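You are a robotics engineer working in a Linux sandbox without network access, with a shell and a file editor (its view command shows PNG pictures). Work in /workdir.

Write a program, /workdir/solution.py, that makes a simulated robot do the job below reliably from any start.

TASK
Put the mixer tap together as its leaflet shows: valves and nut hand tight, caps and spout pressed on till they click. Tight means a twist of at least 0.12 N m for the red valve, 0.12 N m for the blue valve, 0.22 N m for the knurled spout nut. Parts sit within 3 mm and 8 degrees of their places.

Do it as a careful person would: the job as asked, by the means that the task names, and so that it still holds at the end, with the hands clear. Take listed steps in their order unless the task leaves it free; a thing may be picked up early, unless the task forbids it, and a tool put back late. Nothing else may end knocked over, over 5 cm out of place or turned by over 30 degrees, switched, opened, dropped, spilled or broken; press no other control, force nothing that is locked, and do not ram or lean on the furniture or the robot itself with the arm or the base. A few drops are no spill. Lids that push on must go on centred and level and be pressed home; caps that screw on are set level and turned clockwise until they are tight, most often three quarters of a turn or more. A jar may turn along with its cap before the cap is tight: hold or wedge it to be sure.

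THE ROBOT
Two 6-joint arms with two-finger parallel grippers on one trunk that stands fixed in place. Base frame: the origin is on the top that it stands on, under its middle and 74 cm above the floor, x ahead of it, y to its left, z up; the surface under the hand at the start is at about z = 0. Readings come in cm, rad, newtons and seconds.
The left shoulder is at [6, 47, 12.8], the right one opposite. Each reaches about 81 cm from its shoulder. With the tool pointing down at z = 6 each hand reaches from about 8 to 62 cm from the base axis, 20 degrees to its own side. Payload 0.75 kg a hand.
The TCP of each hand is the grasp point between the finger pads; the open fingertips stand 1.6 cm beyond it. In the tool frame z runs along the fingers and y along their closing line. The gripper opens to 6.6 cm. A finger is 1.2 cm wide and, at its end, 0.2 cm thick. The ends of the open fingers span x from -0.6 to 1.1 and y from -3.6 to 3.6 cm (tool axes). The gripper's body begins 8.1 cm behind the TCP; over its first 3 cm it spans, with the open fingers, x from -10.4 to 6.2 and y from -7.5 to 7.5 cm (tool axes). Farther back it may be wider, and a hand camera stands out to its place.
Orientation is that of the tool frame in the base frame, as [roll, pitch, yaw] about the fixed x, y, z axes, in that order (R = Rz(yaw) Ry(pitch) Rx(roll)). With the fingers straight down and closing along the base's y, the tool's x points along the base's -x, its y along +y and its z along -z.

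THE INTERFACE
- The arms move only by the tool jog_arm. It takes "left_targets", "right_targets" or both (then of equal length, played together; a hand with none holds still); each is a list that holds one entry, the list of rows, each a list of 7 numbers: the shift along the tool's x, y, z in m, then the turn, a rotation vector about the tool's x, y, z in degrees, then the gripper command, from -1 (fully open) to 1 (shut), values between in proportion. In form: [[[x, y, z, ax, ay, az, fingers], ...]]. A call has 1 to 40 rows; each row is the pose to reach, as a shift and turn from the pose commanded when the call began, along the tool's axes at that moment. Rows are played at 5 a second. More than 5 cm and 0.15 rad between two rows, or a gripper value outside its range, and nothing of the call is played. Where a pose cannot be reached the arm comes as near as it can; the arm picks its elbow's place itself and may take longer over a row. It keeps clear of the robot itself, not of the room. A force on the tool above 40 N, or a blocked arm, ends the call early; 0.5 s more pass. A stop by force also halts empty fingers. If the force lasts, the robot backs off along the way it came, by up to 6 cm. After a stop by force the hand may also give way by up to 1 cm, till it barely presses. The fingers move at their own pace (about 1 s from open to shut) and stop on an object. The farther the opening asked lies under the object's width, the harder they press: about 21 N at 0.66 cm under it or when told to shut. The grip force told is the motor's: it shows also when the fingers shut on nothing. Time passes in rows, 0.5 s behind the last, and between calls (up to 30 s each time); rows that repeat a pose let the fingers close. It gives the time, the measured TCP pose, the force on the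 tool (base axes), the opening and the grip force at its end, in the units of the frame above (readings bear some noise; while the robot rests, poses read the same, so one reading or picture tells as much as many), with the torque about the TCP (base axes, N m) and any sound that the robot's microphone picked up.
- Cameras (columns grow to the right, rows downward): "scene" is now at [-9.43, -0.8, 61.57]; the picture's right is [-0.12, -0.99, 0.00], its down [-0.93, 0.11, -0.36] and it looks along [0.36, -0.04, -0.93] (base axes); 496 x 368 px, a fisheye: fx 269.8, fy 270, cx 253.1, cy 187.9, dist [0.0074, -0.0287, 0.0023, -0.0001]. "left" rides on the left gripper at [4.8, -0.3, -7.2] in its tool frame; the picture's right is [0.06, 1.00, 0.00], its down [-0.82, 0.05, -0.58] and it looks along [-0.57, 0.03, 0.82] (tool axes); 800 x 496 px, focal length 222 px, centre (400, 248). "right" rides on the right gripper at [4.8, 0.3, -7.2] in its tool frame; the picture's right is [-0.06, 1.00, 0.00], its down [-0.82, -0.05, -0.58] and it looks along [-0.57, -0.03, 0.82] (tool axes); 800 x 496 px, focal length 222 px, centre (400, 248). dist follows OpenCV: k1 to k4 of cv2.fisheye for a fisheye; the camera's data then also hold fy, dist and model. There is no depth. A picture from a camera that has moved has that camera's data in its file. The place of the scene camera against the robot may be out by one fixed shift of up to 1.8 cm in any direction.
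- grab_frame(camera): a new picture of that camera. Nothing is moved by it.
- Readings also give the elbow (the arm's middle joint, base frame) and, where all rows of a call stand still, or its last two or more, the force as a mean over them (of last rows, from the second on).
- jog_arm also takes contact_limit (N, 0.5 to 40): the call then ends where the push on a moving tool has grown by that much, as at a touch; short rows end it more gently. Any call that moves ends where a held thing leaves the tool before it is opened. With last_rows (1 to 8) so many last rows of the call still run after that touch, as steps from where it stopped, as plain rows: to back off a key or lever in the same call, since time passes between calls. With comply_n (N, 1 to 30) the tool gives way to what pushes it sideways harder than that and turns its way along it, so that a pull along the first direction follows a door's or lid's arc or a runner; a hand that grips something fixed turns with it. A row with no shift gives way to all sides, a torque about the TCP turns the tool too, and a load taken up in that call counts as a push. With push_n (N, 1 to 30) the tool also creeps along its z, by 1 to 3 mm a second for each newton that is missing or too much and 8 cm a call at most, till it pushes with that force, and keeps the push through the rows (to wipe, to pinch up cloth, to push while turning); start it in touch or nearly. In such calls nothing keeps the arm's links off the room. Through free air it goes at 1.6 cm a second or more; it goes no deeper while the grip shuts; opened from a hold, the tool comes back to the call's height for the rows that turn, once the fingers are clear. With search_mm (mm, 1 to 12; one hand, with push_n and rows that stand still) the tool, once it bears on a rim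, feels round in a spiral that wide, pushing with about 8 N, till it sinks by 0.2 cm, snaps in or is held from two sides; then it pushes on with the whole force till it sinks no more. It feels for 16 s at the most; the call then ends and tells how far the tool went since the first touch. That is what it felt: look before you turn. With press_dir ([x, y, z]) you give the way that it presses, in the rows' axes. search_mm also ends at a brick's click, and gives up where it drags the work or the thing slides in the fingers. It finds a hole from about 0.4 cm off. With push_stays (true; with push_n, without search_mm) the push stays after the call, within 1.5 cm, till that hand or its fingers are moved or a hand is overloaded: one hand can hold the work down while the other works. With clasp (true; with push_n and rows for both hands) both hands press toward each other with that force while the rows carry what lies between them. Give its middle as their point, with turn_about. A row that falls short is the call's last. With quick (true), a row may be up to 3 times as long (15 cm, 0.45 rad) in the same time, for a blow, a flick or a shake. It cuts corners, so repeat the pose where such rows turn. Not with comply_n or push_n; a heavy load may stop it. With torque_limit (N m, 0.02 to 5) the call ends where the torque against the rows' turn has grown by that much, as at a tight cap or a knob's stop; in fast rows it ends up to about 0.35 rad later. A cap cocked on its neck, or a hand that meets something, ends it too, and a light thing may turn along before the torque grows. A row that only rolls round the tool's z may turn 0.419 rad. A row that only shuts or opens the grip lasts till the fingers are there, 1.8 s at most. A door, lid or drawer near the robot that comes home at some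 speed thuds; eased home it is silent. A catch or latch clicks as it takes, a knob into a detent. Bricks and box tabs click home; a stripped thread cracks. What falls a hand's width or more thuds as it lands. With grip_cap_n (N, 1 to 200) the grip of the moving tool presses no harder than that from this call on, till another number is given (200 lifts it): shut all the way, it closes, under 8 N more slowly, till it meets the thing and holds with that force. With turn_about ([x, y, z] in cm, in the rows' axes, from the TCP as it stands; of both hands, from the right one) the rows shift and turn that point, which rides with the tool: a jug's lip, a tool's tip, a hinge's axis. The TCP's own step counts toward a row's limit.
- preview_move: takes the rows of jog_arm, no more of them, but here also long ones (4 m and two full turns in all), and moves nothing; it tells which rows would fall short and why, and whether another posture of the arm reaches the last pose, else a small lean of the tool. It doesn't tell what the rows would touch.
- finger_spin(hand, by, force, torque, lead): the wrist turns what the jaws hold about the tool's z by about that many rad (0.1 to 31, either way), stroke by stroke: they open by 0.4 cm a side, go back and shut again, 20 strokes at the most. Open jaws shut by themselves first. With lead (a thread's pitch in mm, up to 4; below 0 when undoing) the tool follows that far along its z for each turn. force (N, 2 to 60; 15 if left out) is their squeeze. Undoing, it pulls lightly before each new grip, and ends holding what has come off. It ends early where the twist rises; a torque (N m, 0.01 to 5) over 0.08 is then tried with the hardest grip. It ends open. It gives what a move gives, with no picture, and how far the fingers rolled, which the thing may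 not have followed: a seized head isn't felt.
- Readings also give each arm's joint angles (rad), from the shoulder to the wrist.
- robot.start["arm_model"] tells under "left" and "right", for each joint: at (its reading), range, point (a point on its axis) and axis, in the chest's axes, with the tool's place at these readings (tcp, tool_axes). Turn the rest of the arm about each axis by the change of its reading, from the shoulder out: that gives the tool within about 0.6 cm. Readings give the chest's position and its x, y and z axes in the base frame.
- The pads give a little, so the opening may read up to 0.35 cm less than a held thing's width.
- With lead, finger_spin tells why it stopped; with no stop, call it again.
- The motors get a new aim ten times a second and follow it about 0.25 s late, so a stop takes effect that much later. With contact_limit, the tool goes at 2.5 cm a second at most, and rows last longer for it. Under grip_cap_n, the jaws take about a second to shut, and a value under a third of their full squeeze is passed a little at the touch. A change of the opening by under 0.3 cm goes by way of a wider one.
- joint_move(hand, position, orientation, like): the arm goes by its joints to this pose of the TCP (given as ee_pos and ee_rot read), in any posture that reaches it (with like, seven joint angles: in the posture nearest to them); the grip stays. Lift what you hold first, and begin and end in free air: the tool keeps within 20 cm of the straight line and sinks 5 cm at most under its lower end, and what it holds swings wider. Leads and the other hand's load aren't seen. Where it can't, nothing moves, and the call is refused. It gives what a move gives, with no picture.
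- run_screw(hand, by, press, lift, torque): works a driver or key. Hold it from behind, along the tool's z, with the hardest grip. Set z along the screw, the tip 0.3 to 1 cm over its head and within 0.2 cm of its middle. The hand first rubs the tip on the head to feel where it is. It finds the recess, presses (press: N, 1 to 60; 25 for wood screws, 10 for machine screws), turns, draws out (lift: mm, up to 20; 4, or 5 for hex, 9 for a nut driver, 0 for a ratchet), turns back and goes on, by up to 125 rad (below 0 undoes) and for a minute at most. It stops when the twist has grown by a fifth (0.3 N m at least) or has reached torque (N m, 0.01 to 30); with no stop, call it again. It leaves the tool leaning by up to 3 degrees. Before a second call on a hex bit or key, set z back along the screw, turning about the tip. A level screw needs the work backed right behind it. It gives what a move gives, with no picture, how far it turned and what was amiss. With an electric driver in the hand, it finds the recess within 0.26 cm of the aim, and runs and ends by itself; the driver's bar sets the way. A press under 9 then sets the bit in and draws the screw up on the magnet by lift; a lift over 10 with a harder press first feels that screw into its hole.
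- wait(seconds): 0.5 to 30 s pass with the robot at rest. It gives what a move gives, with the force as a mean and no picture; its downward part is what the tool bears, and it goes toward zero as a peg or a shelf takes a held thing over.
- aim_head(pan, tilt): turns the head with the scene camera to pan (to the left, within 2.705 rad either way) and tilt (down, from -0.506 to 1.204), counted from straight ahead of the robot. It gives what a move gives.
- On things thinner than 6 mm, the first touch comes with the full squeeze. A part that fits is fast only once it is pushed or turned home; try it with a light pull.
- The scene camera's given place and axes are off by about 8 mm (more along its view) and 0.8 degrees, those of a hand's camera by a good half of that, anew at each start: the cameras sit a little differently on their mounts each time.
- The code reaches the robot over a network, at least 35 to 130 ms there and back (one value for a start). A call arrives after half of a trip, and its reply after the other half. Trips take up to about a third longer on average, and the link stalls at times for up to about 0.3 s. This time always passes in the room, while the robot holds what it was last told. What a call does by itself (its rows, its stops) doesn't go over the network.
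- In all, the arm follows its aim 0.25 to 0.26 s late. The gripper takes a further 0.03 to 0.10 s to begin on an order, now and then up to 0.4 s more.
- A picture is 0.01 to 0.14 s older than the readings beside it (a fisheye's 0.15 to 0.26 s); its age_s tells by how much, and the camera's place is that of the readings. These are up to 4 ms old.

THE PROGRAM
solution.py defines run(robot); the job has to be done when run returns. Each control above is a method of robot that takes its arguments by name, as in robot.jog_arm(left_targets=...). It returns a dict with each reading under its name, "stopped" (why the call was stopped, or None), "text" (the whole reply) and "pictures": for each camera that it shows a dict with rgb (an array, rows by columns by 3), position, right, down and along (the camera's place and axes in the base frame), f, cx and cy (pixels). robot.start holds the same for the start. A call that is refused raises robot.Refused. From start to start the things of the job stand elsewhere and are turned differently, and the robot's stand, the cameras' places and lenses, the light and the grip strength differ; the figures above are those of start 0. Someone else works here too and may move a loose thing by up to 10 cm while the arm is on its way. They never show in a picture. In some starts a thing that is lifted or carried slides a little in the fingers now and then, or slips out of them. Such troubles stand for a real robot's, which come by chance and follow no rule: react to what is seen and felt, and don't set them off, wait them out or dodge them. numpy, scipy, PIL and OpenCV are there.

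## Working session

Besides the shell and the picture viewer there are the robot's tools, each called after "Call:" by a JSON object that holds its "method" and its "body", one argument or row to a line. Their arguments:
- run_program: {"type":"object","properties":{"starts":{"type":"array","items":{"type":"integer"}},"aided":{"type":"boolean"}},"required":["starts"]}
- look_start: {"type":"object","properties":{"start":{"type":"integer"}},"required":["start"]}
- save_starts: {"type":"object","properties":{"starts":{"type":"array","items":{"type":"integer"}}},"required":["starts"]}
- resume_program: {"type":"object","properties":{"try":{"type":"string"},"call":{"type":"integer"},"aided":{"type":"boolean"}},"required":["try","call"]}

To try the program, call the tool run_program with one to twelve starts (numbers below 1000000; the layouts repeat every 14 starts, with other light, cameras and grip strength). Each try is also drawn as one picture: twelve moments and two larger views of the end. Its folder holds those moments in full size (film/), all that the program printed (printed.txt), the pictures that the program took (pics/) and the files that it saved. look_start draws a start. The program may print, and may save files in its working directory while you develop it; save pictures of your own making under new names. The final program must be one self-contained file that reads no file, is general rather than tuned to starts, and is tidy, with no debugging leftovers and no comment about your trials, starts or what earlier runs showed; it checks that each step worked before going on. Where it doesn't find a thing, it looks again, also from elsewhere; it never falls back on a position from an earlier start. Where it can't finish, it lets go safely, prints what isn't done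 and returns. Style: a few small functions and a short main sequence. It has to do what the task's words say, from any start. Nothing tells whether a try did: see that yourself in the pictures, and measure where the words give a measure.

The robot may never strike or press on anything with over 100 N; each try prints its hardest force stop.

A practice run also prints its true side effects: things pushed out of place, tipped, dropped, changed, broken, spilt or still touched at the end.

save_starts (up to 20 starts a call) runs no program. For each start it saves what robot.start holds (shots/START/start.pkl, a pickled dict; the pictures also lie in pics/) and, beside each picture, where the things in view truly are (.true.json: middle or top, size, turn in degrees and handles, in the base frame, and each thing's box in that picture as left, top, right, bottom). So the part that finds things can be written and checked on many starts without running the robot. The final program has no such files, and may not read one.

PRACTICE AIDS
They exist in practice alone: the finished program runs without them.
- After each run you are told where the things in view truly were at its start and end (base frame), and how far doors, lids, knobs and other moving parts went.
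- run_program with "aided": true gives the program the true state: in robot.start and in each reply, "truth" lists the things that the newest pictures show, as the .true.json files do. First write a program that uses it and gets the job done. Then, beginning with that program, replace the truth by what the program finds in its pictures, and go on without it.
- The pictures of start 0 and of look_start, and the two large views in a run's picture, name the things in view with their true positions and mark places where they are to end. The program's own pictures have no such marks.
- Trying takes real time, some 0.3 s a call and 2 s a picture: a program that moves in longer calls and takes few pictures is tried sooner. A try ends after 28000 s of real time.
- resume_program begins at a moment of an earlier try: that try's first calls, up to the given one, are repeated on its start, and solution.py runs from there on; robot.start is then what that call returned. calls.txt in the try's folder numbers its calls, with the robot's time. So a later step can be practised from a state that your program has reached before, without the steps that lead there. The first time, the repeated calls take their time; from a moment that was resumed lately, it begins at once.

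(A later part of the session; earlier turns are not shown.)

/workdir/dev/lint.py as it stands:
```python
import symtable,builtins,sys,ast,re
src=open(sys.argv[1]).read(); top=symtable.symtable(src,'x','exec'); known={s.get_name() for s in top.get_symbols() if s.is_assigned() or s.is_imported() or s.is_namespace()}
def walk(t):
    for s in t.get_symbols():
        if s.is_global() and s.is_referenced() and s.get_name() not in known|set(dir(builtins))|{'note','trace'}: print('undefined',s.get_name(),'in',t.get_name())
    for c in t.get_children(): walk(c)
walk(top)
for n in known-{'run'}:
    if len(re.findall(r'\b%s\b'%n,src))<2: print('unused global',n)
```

Call:
{"method": "run_program", "body": {
  "starts": [0,15,2,3,4,5,20,7,9,10,25,18],
  "aided": true
}}

```text
start 0: the program ran to its end; ended at 1081 s after 692 calls; force stops 0; side effects: none; picture: runs/018_start0/film.png
truly, at the start (base frame, cm): cover plate middle [5.1, -15.7, 0.7], turned -164.0 degrees; valve seat middle [20.8, -32.0, 0.7], turned -116.0 degrees; seal ring middle [42.8, 27.4, 1.7], turned -94.0 degrees; valve seat middle [19.4, -5.2, 0.7], turned -65.0 degrees; seal ring middle [42.6, 22.2, 1.7], turned -95.0 degrees; flow limiter middle [23.1, 6.5, 0.7], turned 135.0 degrees; seal ring middle [42.2, 14.8, 1.7], turned -90.0 degrees; valve shroud middle [5.0, 23.1, 2.5], turned -180.0 degrees; cross handle middle [27.6, 26.6, 1.0], turned 172.0 degrees; valve shroud middle [27.3, 18.2, 2.5], turned -65.0 degrees; cross handle middle [44.6, -1.9, 1.0], turned 100.0 degrees; red valve middle [11.2, -3.1, 3.3], turned -10.0 degrees; red index cap middle [0.3, -29.4, 0.6], turned -83.0 degrees; blue valve middle [49.5, -16.4, 3.3], turned 79.0 degrees; blue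 index cap middle [13.0, -26.8, 0.6], turned -113.0 degrees; knurled spout nut middle [40.2, -34.2, 1.6], turned -13.0 degrees
truly, at the end (base frame, cm): cover plate middle [33.2, -4.1, 3.1], turned -90.0 degrees; flow limiter middle [33.3, -4.0, 4.3], turned 109.0 degrees; valve shroud middle [33.3, 5.1, 6.3], turned -144.0 degrees; cross handle middle [33.2, 5.0, 9.8], turned 179.0 degrees; valve shroud middle [33.2, -13.0, 6.3], turned -111.0 degrees; cross handle middle [33.2, -12.9, 9.8], turned 91.0 degrees; red valve middle [33.2, 5.0, 8.4], turned -15.0 degrees; red index cap middle [0.3, -29.4, 0.6], turned -83.0 degrees; blue index cap middle [13.0, -26.8, 0.6], turned -113.0 degrees; knurled spout nut middle [33.2, -4.0, 5.7], turned 96.0 degrees; swan neck spout middle [42.9, -26.5, 9.1], turned 90.0 degrees; short peg middle [25.2, 49.4, 4.4], turned -90.0 degrees; long peg middle [35.2, 49.4, 6.7], turned -90.0 degrees; short peg middle [20.2, 49.4, 4.4], turned -90.0 degrees; cutlery pot middle [34.2, 39.4, 4.3], turned -90.0 degrees; short peg middle [30.2, 49.4, 4.4], turned -90.0 degrees
Trying again: the hand does not get down to the red index cap.
Trying again: the hand does not get down to the red index cap.
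Trying again: the hand does not get down to the red index cap.
Trying again: the hand does not get down to the red index cap.
Trying again: the hand does not get down to the red index cap.
Trying again: the hand does not get down to the red index cap.
Trying again: the hand does not get down to the red index cap.
Trying again: the hand does not get down to the red index cap.
Stopped: the red index cap could not be fitted. Not done: red index cap, blue index cap, spout.

start 15: the program ran to its end; ended at 1182 s after 790 calls; force stops 0; side effects: none; picture: runs/018_start15/film.png
truly, at the start (base frame, cm): cover plate middle [16.2, -14.2, 0.7], turned 162.0 degrees; valve seat middle [53.2, 6.8, 0.7], turned 165.0 degrees; seal ring middle [47.2, 27.2, 1.7], turned -90.0 degrees; valve seat middle [62.4, 30.3, 0.7], turned 131.0 degrees; seal ring middle [47.2, 21.0, 1.7], turned -90.0 degrees; flow limiter middle [47.3, 3.0, 0.7], turned 166.0 degrees; seal ring middle [47.2, 14.8, 1.7], turned -90.0 degrees; valve shroud middle [25.4, 21.1, 2.5], turned 59.0 degrees; cross handle middle [26.2, 9.3, 1.0], turned 77.0 degrees; valve shroud middle [38.5, 18.9, 2.5], turned -120.0 degrees; cross handle middle [16.7, 24.6, 1.0], turned -49.0 degrees; red valve middle [11.7, -12.1, 4.6], turned -139.0 degrees; red index cap middle [29.0, -35.8, 0.6], turned -32.0 degrees; blue valve middle [49.2, -1.7, 3.3], turned -108.0 degrees; blue index cap middle [47.5, -13.4, 0.6], turned -92.0 degrees; knurled spout nut middle [40.1, -40.9, 1.6], turned -4.0 degrees
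truly, at the end (base frame, cm): cover plate middle [38.2, -4.0, 3.1], turned -90.0 degrees; valve shroud middle [38.2, 5.1, 6.3], turned 135.0 degrees; cross handle middle [38.2, 5.0, 9.8], turned -2.0 degrees; valve shroud middle [38.2, -13.0, 6.3], turned -164.0 degrees; cross handle middle [38.2, -13.0, 9.8], turned -90.0 degrees; red index cap middle [38.2, 5.0, 11.5], turned -153.0 degrees; blue index cap middle [38.2, -13.0, 11.5], turned -92.0 degrees; knurled spout nut middle [38.2, -4.0, 5.7], turned 36.0 degrees; swan neck spout middle [33.5, -3.9, 13.7], turned -91.0 degrees; short peg middle [25.2, 49.4, 4.4], turned -90.0 degrees; short peg middle [30.2, 49.4, 4.4], turned -90.0 degrees; peg tip middle [25.2, 36.5, 1.0], turned -90.0 degrees; peg tip middle [25.2, 42.5, 1.0], turned -90.0 degrees; short peg middle [35.2, 49.4, 4.4], turned -90.0 degrees; short peg middle [25.2, 54.2, 4.4], turned -90.0 degrees; long peg middle [40.2, 49.4, 6.7], turned -90.0 degrees
The tap is put together.

start 2: the program ran to its end; ended at 1167 s after 793 calls; force stops 0; side effects: none; picture: runs/018_start2/film.png
truly, at the start (base frame, cm): cover plate middle [7.4, -13.3, 0.7], turned 6.0 degrees; valve seat middle [44.8, -23.9, 0.7], turned 150.0 degrees; seal ring middle [42.2, 22.2, 1.7], turned -90.0 degrees; valve seat middle [42.6, -12.9, 0.7], turned 20.0 degrees; seal ring middle [42.2, 14.9, 1.7], turned -89.0 degrees; flow limiter middle [17.1, 3.4, 0.7], turned -96.0 degrees; seal ring middle [42.2, 9.8, 1.7], turned -90.0 degrees; valve shroud middle [24.3, -5.8, 2.5], turned 177.0 degrees; cross handle middle [31.6, 15.9, 1.0], turned 94.0 degrees; valve shroud middle [13.0, 12.2, 2.5], turned -175.0 degrees; cross handle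 middle [21.2, 15.9, 1.0], turned 39.0 degrees; red valve middle [21.4, -44.6, 3.3], turned -148.0 degrees; red index cap middle [15.4, -22.1, 0.6], turned -174.0 degrees; blue valve middle [43.6, -19.0, 3.3], turned 41.0 degrees; blue index cap middle [18.3, -46.0, 0.6], turned 57.0 degrees; knurled spout nut middle [4.0, -29.9, 1.6], turned 123.0 degrees
truly, at the end (base frame, cm): cover plate middle [33.2, -9.1, 3.1], turned 90.0 degrees; flow limiter middle [33.2, -9.0, 4.3], turned -175.0 degrees; valve shroud middle [33.2, -18.1, 6.3], turned 162.0 degrees; cross handle middle [33.2, 0.0, 9.8], turned -2.0 degrees; valve shroud middle [33.3, 0.0, 6.3], turned 105.0 degrees; cross handle middle [33.2, -18.0, 9.8], turned 0.0 degrees; red valve middle [33.2, 0.0, 8.4], turned -60.0 degrees; red index cap middle [33.2, 0.0, 11.5], turned 170.0 degrees; blue index cap middle [18.3, -46.0, 0.6], turned 57.0 degrees; knurled spout nut middle [33.2, -9.0, 5.7], turned 69.0 degrees; swan neck spout middle [42.9, -31.5, 9.1], turned 90.0 degrees; long peg middle [35.2, 44.4, 6.7], turned -90.0 degrees; short peg middle [25.2, 44.4, 4.4], turned -90.0 degrees; short peg middle [30.2, 44.4, 4.4], turned -90.0 degrees; short peg middle [20.2, 44.4, 4.4], turned -90.0 degrees; long peg middle [35.2, 49.2, 6.7], turned -90.0 degrees
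Trying again: the cross handle does not sit on its place.
Trying again: the cross handle does not sit on its place.
Trying again: the hand does not get down to the blue index cap.
Trying again: the hand does not get down to the blue index cap.
Trying again: the hand does not get down to the blue index cap.
Trying again: the hand does not get down to the blue index cap.
Trying again: the hand does not get down to the blue index cap.
Trying again: the hand does not get down to the blue index cap.
Trying again: the hand does not get down to the blue index cap.
Trying again: the hand does not get down to the blue index cap.
Stopped: the blue index cap could not be fitted. Not done: blue index cap, spout.

start 3: the program ran to its end; ended at 1171 s after 737 calls; force stops 0; side effects: none; picture: runs/018_start3/film.png
truly, at the start (base frame, cm): cover plate middle [20.0, -12.6, 0.7], turned 65.0 degrees; valve seat middle [51.3, -0.5, 0.7], turned 178.0 degrees; seal ring middle [46.9, 27.7, 1.7], turned -92.0 degrees; valve seat middle [53.4, 15.3, 0.7], turned 105.0 degrees; seal ring middle [47.4, 16.8, 1.7], turned -98.0 degrees; valve shroud middle [28.5, 12.5, 2.5], turned 105.0 degrees; cross handle middle [18.6, 28.1, 1.0], turned 147.0 degrees; valve shroud middle [21.5, 5.0, 2.5], turned -146.0 degrees; cross handle middle [30.1, 23.7, 1.0], turned -76.0 degrees; red valve middle [23.6, -20.9, 3.3], turned -36.0 degrees; red index cap middle [28.7, -44.7, 0.6], turned -164.0 degrees; blue valve middle [17.5, -28.9, 3.3], turned -111.0 degrees; blue index cap middle [49.4, -11.5, 0.6], turned 159.0 degrees; knurled spout nut middle [36.9, -35.6, 1.6], turned 137.0 degrees; swan neck spout middle [47.9, -26.5, 9.1], turned 90.0 degrees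; mixer tap leaflet middle [67.1, -3.9, 13.3], turned -92.0 degrees
truly, at the end (base frame, cm): cover plate middle [38.2, -3.9, 3.1], turned 90.0 degrees; valve shroud middle [38.2, 5.1, 6.3], turned 180.0 degrees; cross handle middle [38.3, -12.9, 9.8], turned 91.0 degrees; valve shroud middle [38.2, -13.1, 6.3], turned -178.0 degrees; cross handle middle [38.2, 5.0, 9.8], turned -180.0 degrees; red index cap middle [38.2, 5.0, 11.5], turned 91.0 degrees; blue index cap middle [38.2, -13.0, 11.5], turned 159.0 degrees; knurled spout nut middle [38.2, -4.0, 5.7], turned 174.0 degrees; swan neck spout middle [33.5, -4.0, 13.7], turned -90.0 degrees; short peg middle [25.2, 49.4, 4.4], turned -90.0 degrees; short peg middle [30.2, 49.4, 4.4], turned -90.0 degrees; peg tip middle [25.2, 36.5, 1.0], turned -90.0 degrees; peg tip middle [25.2, 42.5, 1.0], turned -90.0 degrees; short peg middle [35.2, 49.4, 4.4], turned -90.0 degrees; long peg middle [40.2, 49.4, 6.7], turned -90.0 degrees; short peg middle [25.2, 54.2, 4.4], turned -90.0 degrees
Trying again: the fingers missed the seal ring.
Trying again: the fingers missed the seal ring.
Trying again: the right hand lost what it held.
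The tap is put together.

start 4: the program ran to its end; ended at 1384 s after 800 calls; force stops 1, the hardest at 52 N; side effects: none; picture: runs/018_start4/film.png
truly, at the start (base frame, cm): cover plate middle [24.7, 1.0, 0.7], turned -78.0 degrees; valve seat middle [33.3, -20.4, 0.7], turned -112.0 degrees; seal ring middle [47.4, 27.2, 1.7], turned -80.0 degrees; valve seat middle [47.1, -16.9, 0.7], turned -34.0 degrees; seal ring middle [46.9, 21.5, 1.7], turned -86.0 degrees; flow limiter middle [41.7, 23.7, 0.7], turned -55.0 degrees; seal ring middle [46.8, 15.8, 1.7], turned -99.0 degrees; valve shroud middle [15.3, -2.8, 2.5], turned 67.0 degrees; cross handle middle [33.5, 27.2, 1.0], turned 77.0 degrees; valve shroud middle [33.2, 18.7, 2.5], turned 91.0 degrees; cross handle middle [21.0, 19.7, 1.0], turned -98.0 degrees; red valve middle [44.6, -41.2, 3.3], turned 161.0 degrees; red index cap middle [54.3, -34.8, 0.6], turned -46.0 degrees; blue valve middle [33.9, -36.4, 3.3], turned 9.0 degrees; blue index cap middle [14.9, -35.9, 0.6], turned 38.0 degrees; knurled spout nut middle [12.1, -11.8, 1.6], turned -54.0 degrees
truly, at the end (base frame, cm): cover plate middle [38.3, -3.9, 3.1], turned -90.0 degrees; seal ring middle [47.4, 27.2, 1.7], turned -80.0 degrees; seal ring middle [46.9, 21.5, 1.7], turned -86.0 degrees; valve shroud middle [15.3, -2.8, 2.5], turned 67.0 degrees; cross handle middle [33.5, 27.2, 1.0], turned 77.0 degrees; valve shroud middle [33.2, 18.7, 2.5], turned 91.0 degrees; cross handle middle [21.0, 19.7, 1.0], turned -98.0 degrees; red valve middle [44.6, -41.2, 3.3], turned 161.0 degrees; red index cap middle [54.3, -34.8, 0.6], turned -46.0 degrees; blue valve middle [33.9, -36.4, 3.3],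 turned 9.0 degrees; blue index cap middle [14.9, -35.9, 0.6], turned 38.0 degrees; knurled spout nut middle [12.1, -11.8, 1.6], turned -54.0 degrees; swan neck spout middle [47.9, -26.5, 9.1], turned 90.0 degrees; short peg middle [25.2, 49.4, 4.4], turned -90.0 degrees; short peg middle [30.2, 49.4, 4.4], turned -90.0 degrees; peg tip middle [25.2, 36.5, 1.0], turned -90.0 degrees
Trying again: the left arm was stopped on its way: stopped in row 2 (left hand): the force on the tool passed its limit at 52 N (the readings are from after the stop); the commanded pose is now the measured one.
Trying again: the flow limiter is not where it was.
Trying again: the flow limiter is not to be found.
Trying again: the flow limiter is not to be found.
Trying again: the flow limiter is not to be found.
Trying again: the flow limiter is not to be found.
Trying again: the flow limiter is not to be found.
Trying again: the flow limiter is not to be found.
Stopped: the flow limiter could not be fitted. Not done: flow limiter, seal ring, seal ring, seal ring, red valve, blue valve, spout nut, valve shroud, valve shroud, cross handle, cross handle, red index cap, blue index cap, spout.

start 5: the program ran to its end; ended at 1395 s after 819 calls; force stops 1, the hardest at 61 N; side effects: none; picture: runs/018_start5/film.png
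truly, at the start (base frame, cm): cover plate middle [19.2, 0.8, 0.7], turned -50.0 degrees; valve seat middle [52.7, 16.5, 0.7], turned -39.0 degrees; seal ring middle [47.2, 27.2, 1.7], turned -90.0 degrees; valve seat middle [49.1, 2.8, 0.7], turned -46.0 degrees; seal ring middle [47.2, 20.3, 1.7], turned -91.0 degrees; flow limiter middle [61.2, 26.3, 0.7], turned -139.0 degrees; seal ring middle [47.1, 15.3, 1.7], turned -87.0 degrees; valve shroud middle [27.4, 20.9, 2.5], turned -84.0 degrees; cross handle middle [36.1, 27.6, 1.0], turned 148.0 degrees; valve shroud middle [35.2, 15.5, 2.5], turned 37.0 degrees; cross handle middle [17.1, 17.9, 1.0], turned 135.0 degrees; red valve middle [19.8, -5.8, 3.3], turned 170.0 degrees; red index cap middle [26.4, -42.8, 0.6], turned -32.0 degrees; blue valve middle [45.7, 0.3, 3.3], turned 140.0 degrees; blue index cap middle [22.7, -17.0, 0.6], turned 72.0 degrees; knurled spout nut middle [33.9, -35.7, 1.6], turned -71.0 degrees
truly, at the end (base frame, cm): cover plate middle [38.2, -4.0, 3.1], turned -90.0 degrees; seal ring middle [47.2, 27.2, 1.7], turned -90.0 degrees; seal ring middle [47.2, 20.3, 1.7], turned -91.0 degrees; valve shroud middle [27.4, 20.9, 2.5], turned -84.0 degrees; cross handle middle [36.1, 27.6, 1.0], turned 148.0 degrees; valve shroud middle [35.2, 15.5, 2.5], turned 37.0 degrees; cross handle middle [17.1, 17.9, 1.0], turned 135.0 degrees; red valve middle [16.3, -9.9, 3.3], turned 166.0 degrees; red index cap middle [26.4, -42.8, 0.6], turned -32.0 degrees; blue valve middle [45.7, 0.3, 3.3], turned 140.0 degrees; blue index cap middle [22.7, -17.0, 0.6], turned 72.0 degrees; knurled spout nut middle [33.9, -35.7, 1.6], turned -71.0 degrees; swan neck spout middle [47.9, -26.5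, 9.1], turned 90.0 degrees; short peg middle [25.2, 49.4, 4.4], turned -90.0 degrees; short peg middle [30.2, 49.4, 4.4], turned -90.0 degrees; peg tip middle [25.2, 36.5, 1.0], turned -90.0 degrees
Trying again: the left arm was stopped on its way: stopped in row 2 (left hand): the force on the tool passed its limit at 61 N (the readings are from after the stop); the commanded pose is now the measured one.
Trying again: the flow limiter is not where it was.
Trying again: the flow limiter is not to be found.
Trying again: the flow limiter is not to be found.
Trying again: the flow limiter is not to be found.
Trying again: the flow limiter is not to be found.
Trying again: the flow limiter is not to be found.
Trying again: the flow limiter is not to be found.
Stopped: the flow limiter could not be fitted. Not done: flow limiter, seal ring, seal ring, seal ring, red valve, blue valve, spout nut, valve shroud, valve shroud, cross handle, cross handle, red index cap, blue index cap, spout.

start 20: the program ran to its end; ended at 603 s after 313 calls; force stops 3, the hardest at 50 N; side effects: none; picture: runs/018_start20/film.png
truly, at the start (base frame, cm): cover plate middle [9.9, -3.9, 0.7], turned -88.0 degrees; valve seat middle [46.6, -19.9, 0.7], turned 13.0 degrees; seal ring middle [42.2, 27.2, 1.7], turned -90.0 degrees; valve seat middle [49.6, 1.5, 0.7], turned 168.0 degrees; seal ring middle [42.1, 21.4, 1.7], turned -99.0 degrees; flow limiter middle [42.9, 2.8, 0.7], turned -105.0 degrees; seal ring middle [42.2, 14.8, 1.7], turned -90.0 degrees; valve shroud middle [24.5, 23.4, 2.5], turned 26.0 degrees; cross handle middle [13.3, 22.4, 1.0], turned -39.0 degrees; valve shroud middle [18.3, -5.7, 2.5], turned -90.0 degrees; cross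 handle middle [19.9, 7.4, 1.0], turned 103.0 degrees; red valve middle [22.5, -36.4, 3.3], turned -174.0 degrees; red index cap middle [13.0, -32.5, 0.6], turned 179.0 degrees; blue valve middle [41.7, -4.6, 3.3], turned 100.0 degrees; blue index cap middle [30.8, -33.0, 0.6], turned 29.0 degrees; knurled spout nut middle [42.9, -13.3, 1.6], turned 71.0 degrees
truly, at the end (base frame, cm): cover plate middle [33.1, -4.1, 3.1], turned 90.0 degrees; seal ring middle [42.2, 27.2, 1.7], turned -90.0 degrees; valve seat middle [33.3, 5.1, 6.5], turned -76.0 degrees; seal ring middle [42.1, 21.4, 1.7], turned -99.0 degrees; flow limiter middle [42.9, 2.8, 0.7], turned -105.0 degrees; seal ring middle [42.2, 14.8, 1.7], turned -90.0 degrees; valve shroud middle [24.5, 23.4, 2.5], turned 26.0 degrees; cross handle middle [13.3, 22.4, 1.0], turned -39.0 degrees; valve shroud middle [18.3, -5.7, 2.5], turned -90.0 degrees; cross handle middle [19.9, 7.4, 1.0], turned 103.0 degrees; red valve middle [22.5, -36.4, 3.3], turned -174.0 degrees; red index cap middle [10.6, -15.9, 0.6], turned -48.0 degrees; blue valve middle [41.7, -4.6, 3.3], turned 100.0 degrees; blue index cap middle [30.8, -33.0, 0.6], turned 29.0 degrees; knurled spout nut middle [42.9, -13.3, 1.6], turned 71.0 degrees; swan neck spout middle [42.9, -26.5, 9.1], turned 90.0 degrees
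Trying again: the right arm was stopped on its way: stopped in row 2 (right hand): the force on the tool passed its limit at 46 N (the readings are from after the stop); the commanded pose is now the measured one.
Trying again: the left hand lost what it held.
Trying again: the hand does not get down to the valve seat.
Trying again: the hand does not get down to the valve seat.
Trying again: the valve seat is not where it was.
Trying again: the hand does not get down to the valve seat.
Trying again: the valve seat is not where it was.
Trying again: the valve seat has been turned over.
Stopped: the valve seat could not be fitted. Not done: valve seat, valve seat, flow limiter, seal ring, seal ring, seal ring, red valve, blue valve, spout nut, valve shroud, valve shroud, cross handle, cross handle, red index cap, blue index cap, spout.

start 7: the program ran to its end; ended at 1200 s after 810 calls; force stops 0; side effects: none; picture: runs/018_start7/film.png
truly, at the start (base frame, cm): cover plate middle [14.9, -14.1, 0.7], turned 120.0 degrees; valve seat middle [42.5, -24.4, 0.7], turned -47.0 degrees; valve seat middle [42.9, -6.7, 0.7], turned -170.0 degrees; seal ring middle [42.2, 16.0, 1.7], turned -90.0 degrees; flow limiter middle [49.1, -4.9, 0.7], turned 25.0 degrees; seal ring middle [41.8, 10.0, 1.7], turned -86.0 degrees; valve shroud middle [9.0, 6.2, 2.5], turned 121.0 degrees; cross handle middle [19.5, 3.1, 1.0], turned -4.0 degrees; valve shroud middle [33.7, 22.9, 2.5], turned -138.0 degrees; cross handle middle [50.1, 28.3, 1.0], turned 118.0 degrees; red valve middle [12.5, -31.3, 3.3], turned 108.0 degrees; red index cap middle [30.0, -37.9, 0.6], turned -18.0 degrees; blue valve middle [18.5, -27.3, 3.3], turned 10.0 degrees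; blue index cap middle [7.4, -31.8, 0.6], turned -160.0 degrees; knurled spout nut middle [48.5, -41.8, 1.6], turned 8.0 degrees; swan neck spout middle [42.9, -31.5, 9.1], turned 90.0 degrees
truly, at the end (base frame, cm): cover plate middle [33.1, -9.0, 3.1], turned 90.0 degrees; valve shroud middle [33.1, 0.1, 6.3], turned 122.0 degrees; cross handle middle [33.2, -18.0, 9.8], turned 2.0 degrees; valve shroud middle [33.1, -18.0, 6.3], turned 149.0 degrees; cross handle middle [33.2, -0.1, 9.8], turned 89.0 degrees; red valve middle [33.2, 0.0, 8.4], turned 105.0 degrees; red index cap middle [33.2, 0.0, 11.5], turned -33.0 degrees; blue index cap middle [33.2, -18.0, 11.5], turned 170.0 degrees; knurled spout nut middle [33.2, -9.0, 5.7], turned 77.0 degrees; swan neck spout middle [28.5, -9.0, 13.7], turned -90.0 degrees; long peg middle [35.2, 44.4, 6.7], turned -90.0 degrees; short peg middle [25.2, 44.4, 4.4], turned -90.0 degrees; short peg middle [30.2, 44.4, 4.4], turned -90.0 degrees; short peg middle [20.2, 44.4, 4.4], turned -90.0 degrees; long peg middle [35.2, 49.2, 6.7], turned -90.0 degrees; short peg middle [25.2, 49.2, 4.4], turned -90.0 degrees
Trying again: the flow limiter did not go in.
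The tap is put together.

start 9: the program ran to its end; ended at 1064 s after 681 calls; force stops 0; side effects: none; picture: runs/018_start9/film.png
truly, at the start (base frame, cm): cover plate middle [22.8, -12.5, 0.7], turned 95.0 degrees; valve seat middle [43.7, -0.7, 0.7], turned 161.0 degrees; seal ring middle [42.2, 22.2, 1.7], turned -90.0 degrees; valve seat middle [47.7, -13.1, 0.7], turned -150.0 degrees; seal ring middle [42.0, 16.8, 1.7], turned -91.0 degrees; flow limiter middle [48.6, -3.9, 0.7], turned 69.0 degrees; seal ring middle [42.2, 9.8, 1.7], turned -90.0 degrees; valve shroud middle [11.6, -6.4, 2.5], turned 40.0 degrees; cross handle middle [10.8, 22.8, 1.0], turned -49.0 degrees; valve shroud middle [23.5, 20.1, 2.5], turned -176.0 degrees; cross handle middle [24.2, 9.0, 1.0], turned 72.0 degrees; red valve middle [40.4, -38.6, 3.3], turned 28.0 degrees; red index cap middle [1.9, -24.3, 0.6], turned 80.0 degrees; blue valve middle [36.9, -44.1, 3.3], turned 80.0 degrees; blue index cap middle [22.8, -39.5, 0.6], turned 50.0 degrees; knurled spout nut middle [6.1, -15.9, 1.6], turned -119.0 degrees
truly, at the end (base frame, cm): cover plate middle [33.2, -9.1, 3.1], turned 90.0 degrees; valve shroud middle [33.3, -18.1, 6.3], turned -5.0 degrees; cross handle middle [33.2, 0.0, 9.8], turned 2.0 degrees; valve shroud middle [33.3, 0.0, 6.3], turned -175.0 degrees; cross handle middle [33.2, -18.0, 9.8], turned 92.0 degrees; red valve middle [33.2, 0.0, 8.4], turned 180.0 degrees; red index cap middle [33.2, 0.0, 11.5], turned 39.0 degrees; blue index cap middle [33.2, -18.0, 11.5], turned 80.0 degrees; knurled spout nut middle [33.2, -9.0, 5.7], turned -172.0 degrees; swan neck spout middle [28.5, -8.9, 13.7], turned -91.0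 degrees; long peg middle [35.2, 44.4, 6.7], turned -90.0 degrees; short peg middle [25.2, 44.4, 4.4], turned -90.0 degrees; short peg middle [20.2, 44.4, 4.4], turned -90.0 degrees; short peg middle [30.2, 44.4, 4.4], turned -90.0 degrees; long peg middle [35.2, 49.2, 6.7], turned -90.0 degrees; short peg middle [25.2, 49.2, 4.4], turned -90.0 degrees
The tap is put together.

start 10: the program ran to its end; ended at 1327 s after 862 calls; force stops 0; side effects: none; picture: runs/018_start10/film.png
truly, at the start (base frame, cm): cover plate middle [27.4, -19.2, 0.7], turned -91.0 degrees; seal ring middle [46.8, 16.2, 1.7], turned -94.0 degrees; valve seat middle [54.2, 9.1, 0.7], turned -20.0 degrees; seal ring middle [46.9, 10.9, 1.7], turned -91.0 degrees; seal ring middle [46.6, 4.2, 1.7], turned -93.0 degrees; valve shroud middle [34.8, 2.9, 2.5], turned 35.0 degrees; cross handle middle [17.1, -13.7, 1.0], turned 171.0 degrees; valve shroud middle [24.8, 1.2, 2.5], turned -75.0 degrees; cross handle middle [27.6, 17.9, 1.0], turned 6.0 degrees; red valve middle [24.9, -47.5, 3.3], turned 45.0 degrees; red index cap middle [18.9, -29.7, 0.6], turned 80.0 degrees; blue valve middle [26.7, -7.6, 4.6], turned -17.0 degrees; blue index cap middle [52.2, -22.3, 0.6], turned 174.0 degrees; knurled spout nut middle [42.6, -51.7, 1.6], turned -177.0 degrees; swan neck spout middle [47.9, -36.5, 9.1], turned 90.0 degrees; peg tip middle [25.2, 26.5, 1.0], turned -90.0 degrees
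truly, at the end (base frame, cm): cover plate middle [38.1, -14.1, 3.1], turned -90.0 degrees; valve shroud middle [38.1, -23.0, 6.3], turned -11.0 degrees; cross handle middle [38.2, -5.0, 9.8], turned 180.0 degrees; valve shroud middle [38.2, -5.0, 6.3], turned -45.0 degrees; cross handle middle [38.2, -23.0, 9.8], turned -87.0 degrees; red index cap middle [38.2, -5.0, 11.5], turned 65.0 degrees; blue index cap middle [38.2, -23.0, 11.5], turned -166.0 degrees; knurled spout nut middle [38.2, -14.0, 5.7], turned -141.0 degrees; swan neck spout middle [33.5, -14.1, 13.7], turned -89.0 degrees; short peg middle [25.2, 39.4, 4.4], turned -90.0 degrees; short peg middle [30.2, 39.4, 4.4], turned -90.0 degrees; short peg middle [25.2, 44.2, 4.4], turned -90.0 degrees; short peg middle [30.2, 44.2, 4.4], turned -90.0 degrees; short peg middle [35.2, 39.4, 4.4], turned -90.0 degrees; long peg middle [40.2, 39.4, 6.7], turned -90.0 degrees; short peg middle [35.2, 44.2, 4.4], turned -90.0 degrees
Trying again: the flow limiter did not go in.
Trying again: the blue index cap did not go in.
The tap is put together.

start 25: the program ran to its end; ended at 1372 s after 872 calls; force stops 0; side effects: none; picture: runs/018_start25/film.png
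truly, at the start (base frame, cm): cover plate middle [25.4, -4.9, 0.7], turned -91.0 degrees; valve seat middle [31.8, 2.9, 0.7], turned -78.0 degrees; seal ring middle [47.2, 27.2, 1.7], turned -90.0 degrees; valve seat middle [52.7, -14.0, 0.7], turned 89.0 degrees; seal ring middle [47.0, 21.5, 1.7], turned -94.0 degrees; flow limiter middle [57.2, 19.5, 0.7], turned 88.0 degrees; seal ring middle [47.1, 14.6, 1.7], turned -105.0 degrees; valve shroud middle [32.5, 20.9, 2.5], turned 88.0 degrees; cross handle middle [11.4, 6.6, 1.0], turned 69.0 degrees; valve shroud middle [23.1, 25.1, 2.5], turned 106.0 degrees; cross handle middle [52.7, 2.8, 1.0], turned -114.0 degrees; red valve middle [37.6, -41.2, 3.3], turned 168.0 degrees; red index cap middle [31.9, -42.7, 0.6], turned 109.0 degrees; blue valve middle [44.8, -11.0, 3.3], turned 161.0 degrees; blue index cap middle [11.2, -5.7, 0.6], turned -5.0 degrees; knurled spout nut middle [22.9, -32.7, 1.6], turned 178.0 degrees
truly, at the end (base frame, cm): cover plate middle [38.2, -4.1, 3.1], turned -90.0 degrees; valve shroud middle [38.1, -12.9, 6.3], turned 33.0 degrees; cross handle middle [38.2, 5.0, 9.8], turned 87.0 degrees; valve shroud middle [38.2, 5.0, 6.3], turned 46.0 degrees; cross handle middle [38.2, -13.0, 9.8], turned 1.0 degrees; red index cap middle [38.2, 5.0, 11.5], turned 3.0 degrees; blue index cap middle [38.2, -13.0, 11.5], turned -32.0 degrees; knurled spout nut middle [38.2, -4.0, 5.7], turned 171.0 degrees; swan neck spout middle [33.5, -4.0, 13.7], turned -91.0 degrees; short peg middle [25.2, 49.4, 4.4], turned -90.0 degrees; short peg middle [30.2, 49.4, 4.4], turned -90.0 degrees; peg tip middle [25.2, 36.5, 1.0], turned -90.0 degrees; peg tip middle [25.2, 42.5, 1.0], turned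 -90.0 degrees; short peg middle [35.2, 49.4, 4.4], turned -90.0 degrees; long peg middle [40.2, 49.4, 6.7], turned -90.0 degrees; short peg middle [25.2, 54.2, 4.4], turned -90.0 degrees
Trying again: the cross handle does not sit on its place.
Trying again: the fingers missed the cross handle.
Trying again: the fingers missed the cross handle.
The tap is put together.

start 18: the program ran to its end; ended at 1358 s after 801 calls; force stops 1, the hardest at 40 N; side effects: none; picture: runs/018_start18/film.png
truly, at the start (base frame, cm): cover plate middle [24.7, 1.1, 0.7], turned -78.0 degrees; valve seat middle [33.3, -20.4, 0.7], turned -112.0 degrees; seal ring middle [47.4, 27.2, 1.7], turned -80.0 degrees; valve seat middle [47.1, -16.9, 0.7], turned -34.0 degrees; seal ring middle [46.9, 21.5, 1.7], turned -86.0 degrees; flow limiter middle [41.7, 23.7, 0.7], turned -55.0 degrees; seal ring middle [46.8, 15.8, 1.7], turned -99.0 degrees; valve shroud middle [15.3, -2.8, 2.5], turned 67.0 degrees; cross handle middle [33.5, 27.2, 1.0], turned 77.0 degrees; valve shroud middle [33.2, 18.7, 2.5], turned 91.0 degrees; cross handle middle [21.0, 19.7, 1.0], turned -98.0 degrees; red valve middle [44.6, -41.2, 3.3], turned 161.0 degrees; red index cap middle [54.3, -34.8, 0.6], turned -46.0 degrees; blue valve middle [33.9, -36.4, 3.3], turned 9.0 degrees; blue index cap middle [14.9, -35.9, 0.6], turned 38.0 degrees; knurled spout nut middle [12.1, -11.8, 1.6], turned -54.0 degrees
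truly, at the end (base frame, cm): cover plate middle [38.2, -4.0, 3.1], turned -90.0 degrees; seal ring middle [47.4, 27.2, 1.7], turned -80.0 degrees; seal ring middle [46.9, 21.5, 1.7], turned -86.0 degrees; valve shroud middle [15.3, -2.8, 2.5], turned 67.0 degrees; cross handle middle [33.5, 27.2, 1.0], turned 77.0 degrees; valve shroud middle [33.2, 18.7, 2.5], turned 91.0 degrees; cross handle middle [21.0, 19.7, 1.0], turned -98.0 degrees; red valve middle [44.6, -41.2, 3.3], turned 161.0 degrees; red index cap middle [54.3, -34.8, 0.6], turned -46.0 degrees; blue valve middle [33.9, -36.4, 3.3], turned 9.0 degrees; blue index cap middle [14.9, -35.9, 0.6], turned 38.0 degrees; knurled spout nut middle [12.1, -11.8, 1.6], turned -54.0 degrees; swan neck spout middle [47.9, -26.5, 9.1], turned 90.0 degrees; short peg middle [25.2, 49.4, 4.4], turned -90.0 degrees; short peg middle [30.2, 49.4, 4.4], turned -90.0 degrees; peg tip middle [25.2, 36.5, 1.0], turned -90.0 degrees
Trying again: the left arm was stopped on its way: stopped in row 2 (left hand): the force on the tool passed its limit at 40 N (the readings are from after the stop); the commanded pose is now the measured one.
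Trying again: the flow limiter is not where it was.
Trying again: the flow limiter is not to be found.
Trying again: the flow limiter is not to be found.
Trying again: the flow limiter is not to be found.
Trying again: the flow limiter is not to be found.
Trying again: the flow limiter is not to be found.
Trying again: the flow limiter is not to be found.
Stopped: the flow limiter could not be fitted. Not done: flow limiter, seal ring, seal ring, seal ring, red valve, blue valve, spout nut, valve shroud, valve shroud, cross handle, cross handle, red index cap, blue index cap, spout.
```

```bash
cd /workdir; ls; wc -l src/*.py; cat build.sh
```

```text
build.sh
data
dev
pics
runs
shots
solution.py
src
start0
tmp
   71 src/10_geometry.py
  254 src/20_vision.py
  139 src/30_models.py
  184 src/40_arm.py
   83 src/50_calibration.py
  145 src/55_finding.py
  141 src/60_planning.py
  141 src/65_bench.py
  105 src/70_handling.py
  187 src/80_assembly.py
   55 src/90_main.py
 1505 total
#!/bin/bash
cd /workdir && cat src/*.py > dev/core.py && python -c "import sys; sys.path.insert(0,'dev'); import core" && wc -l dev/core.py
python dev/lint.py dev/core.py
```

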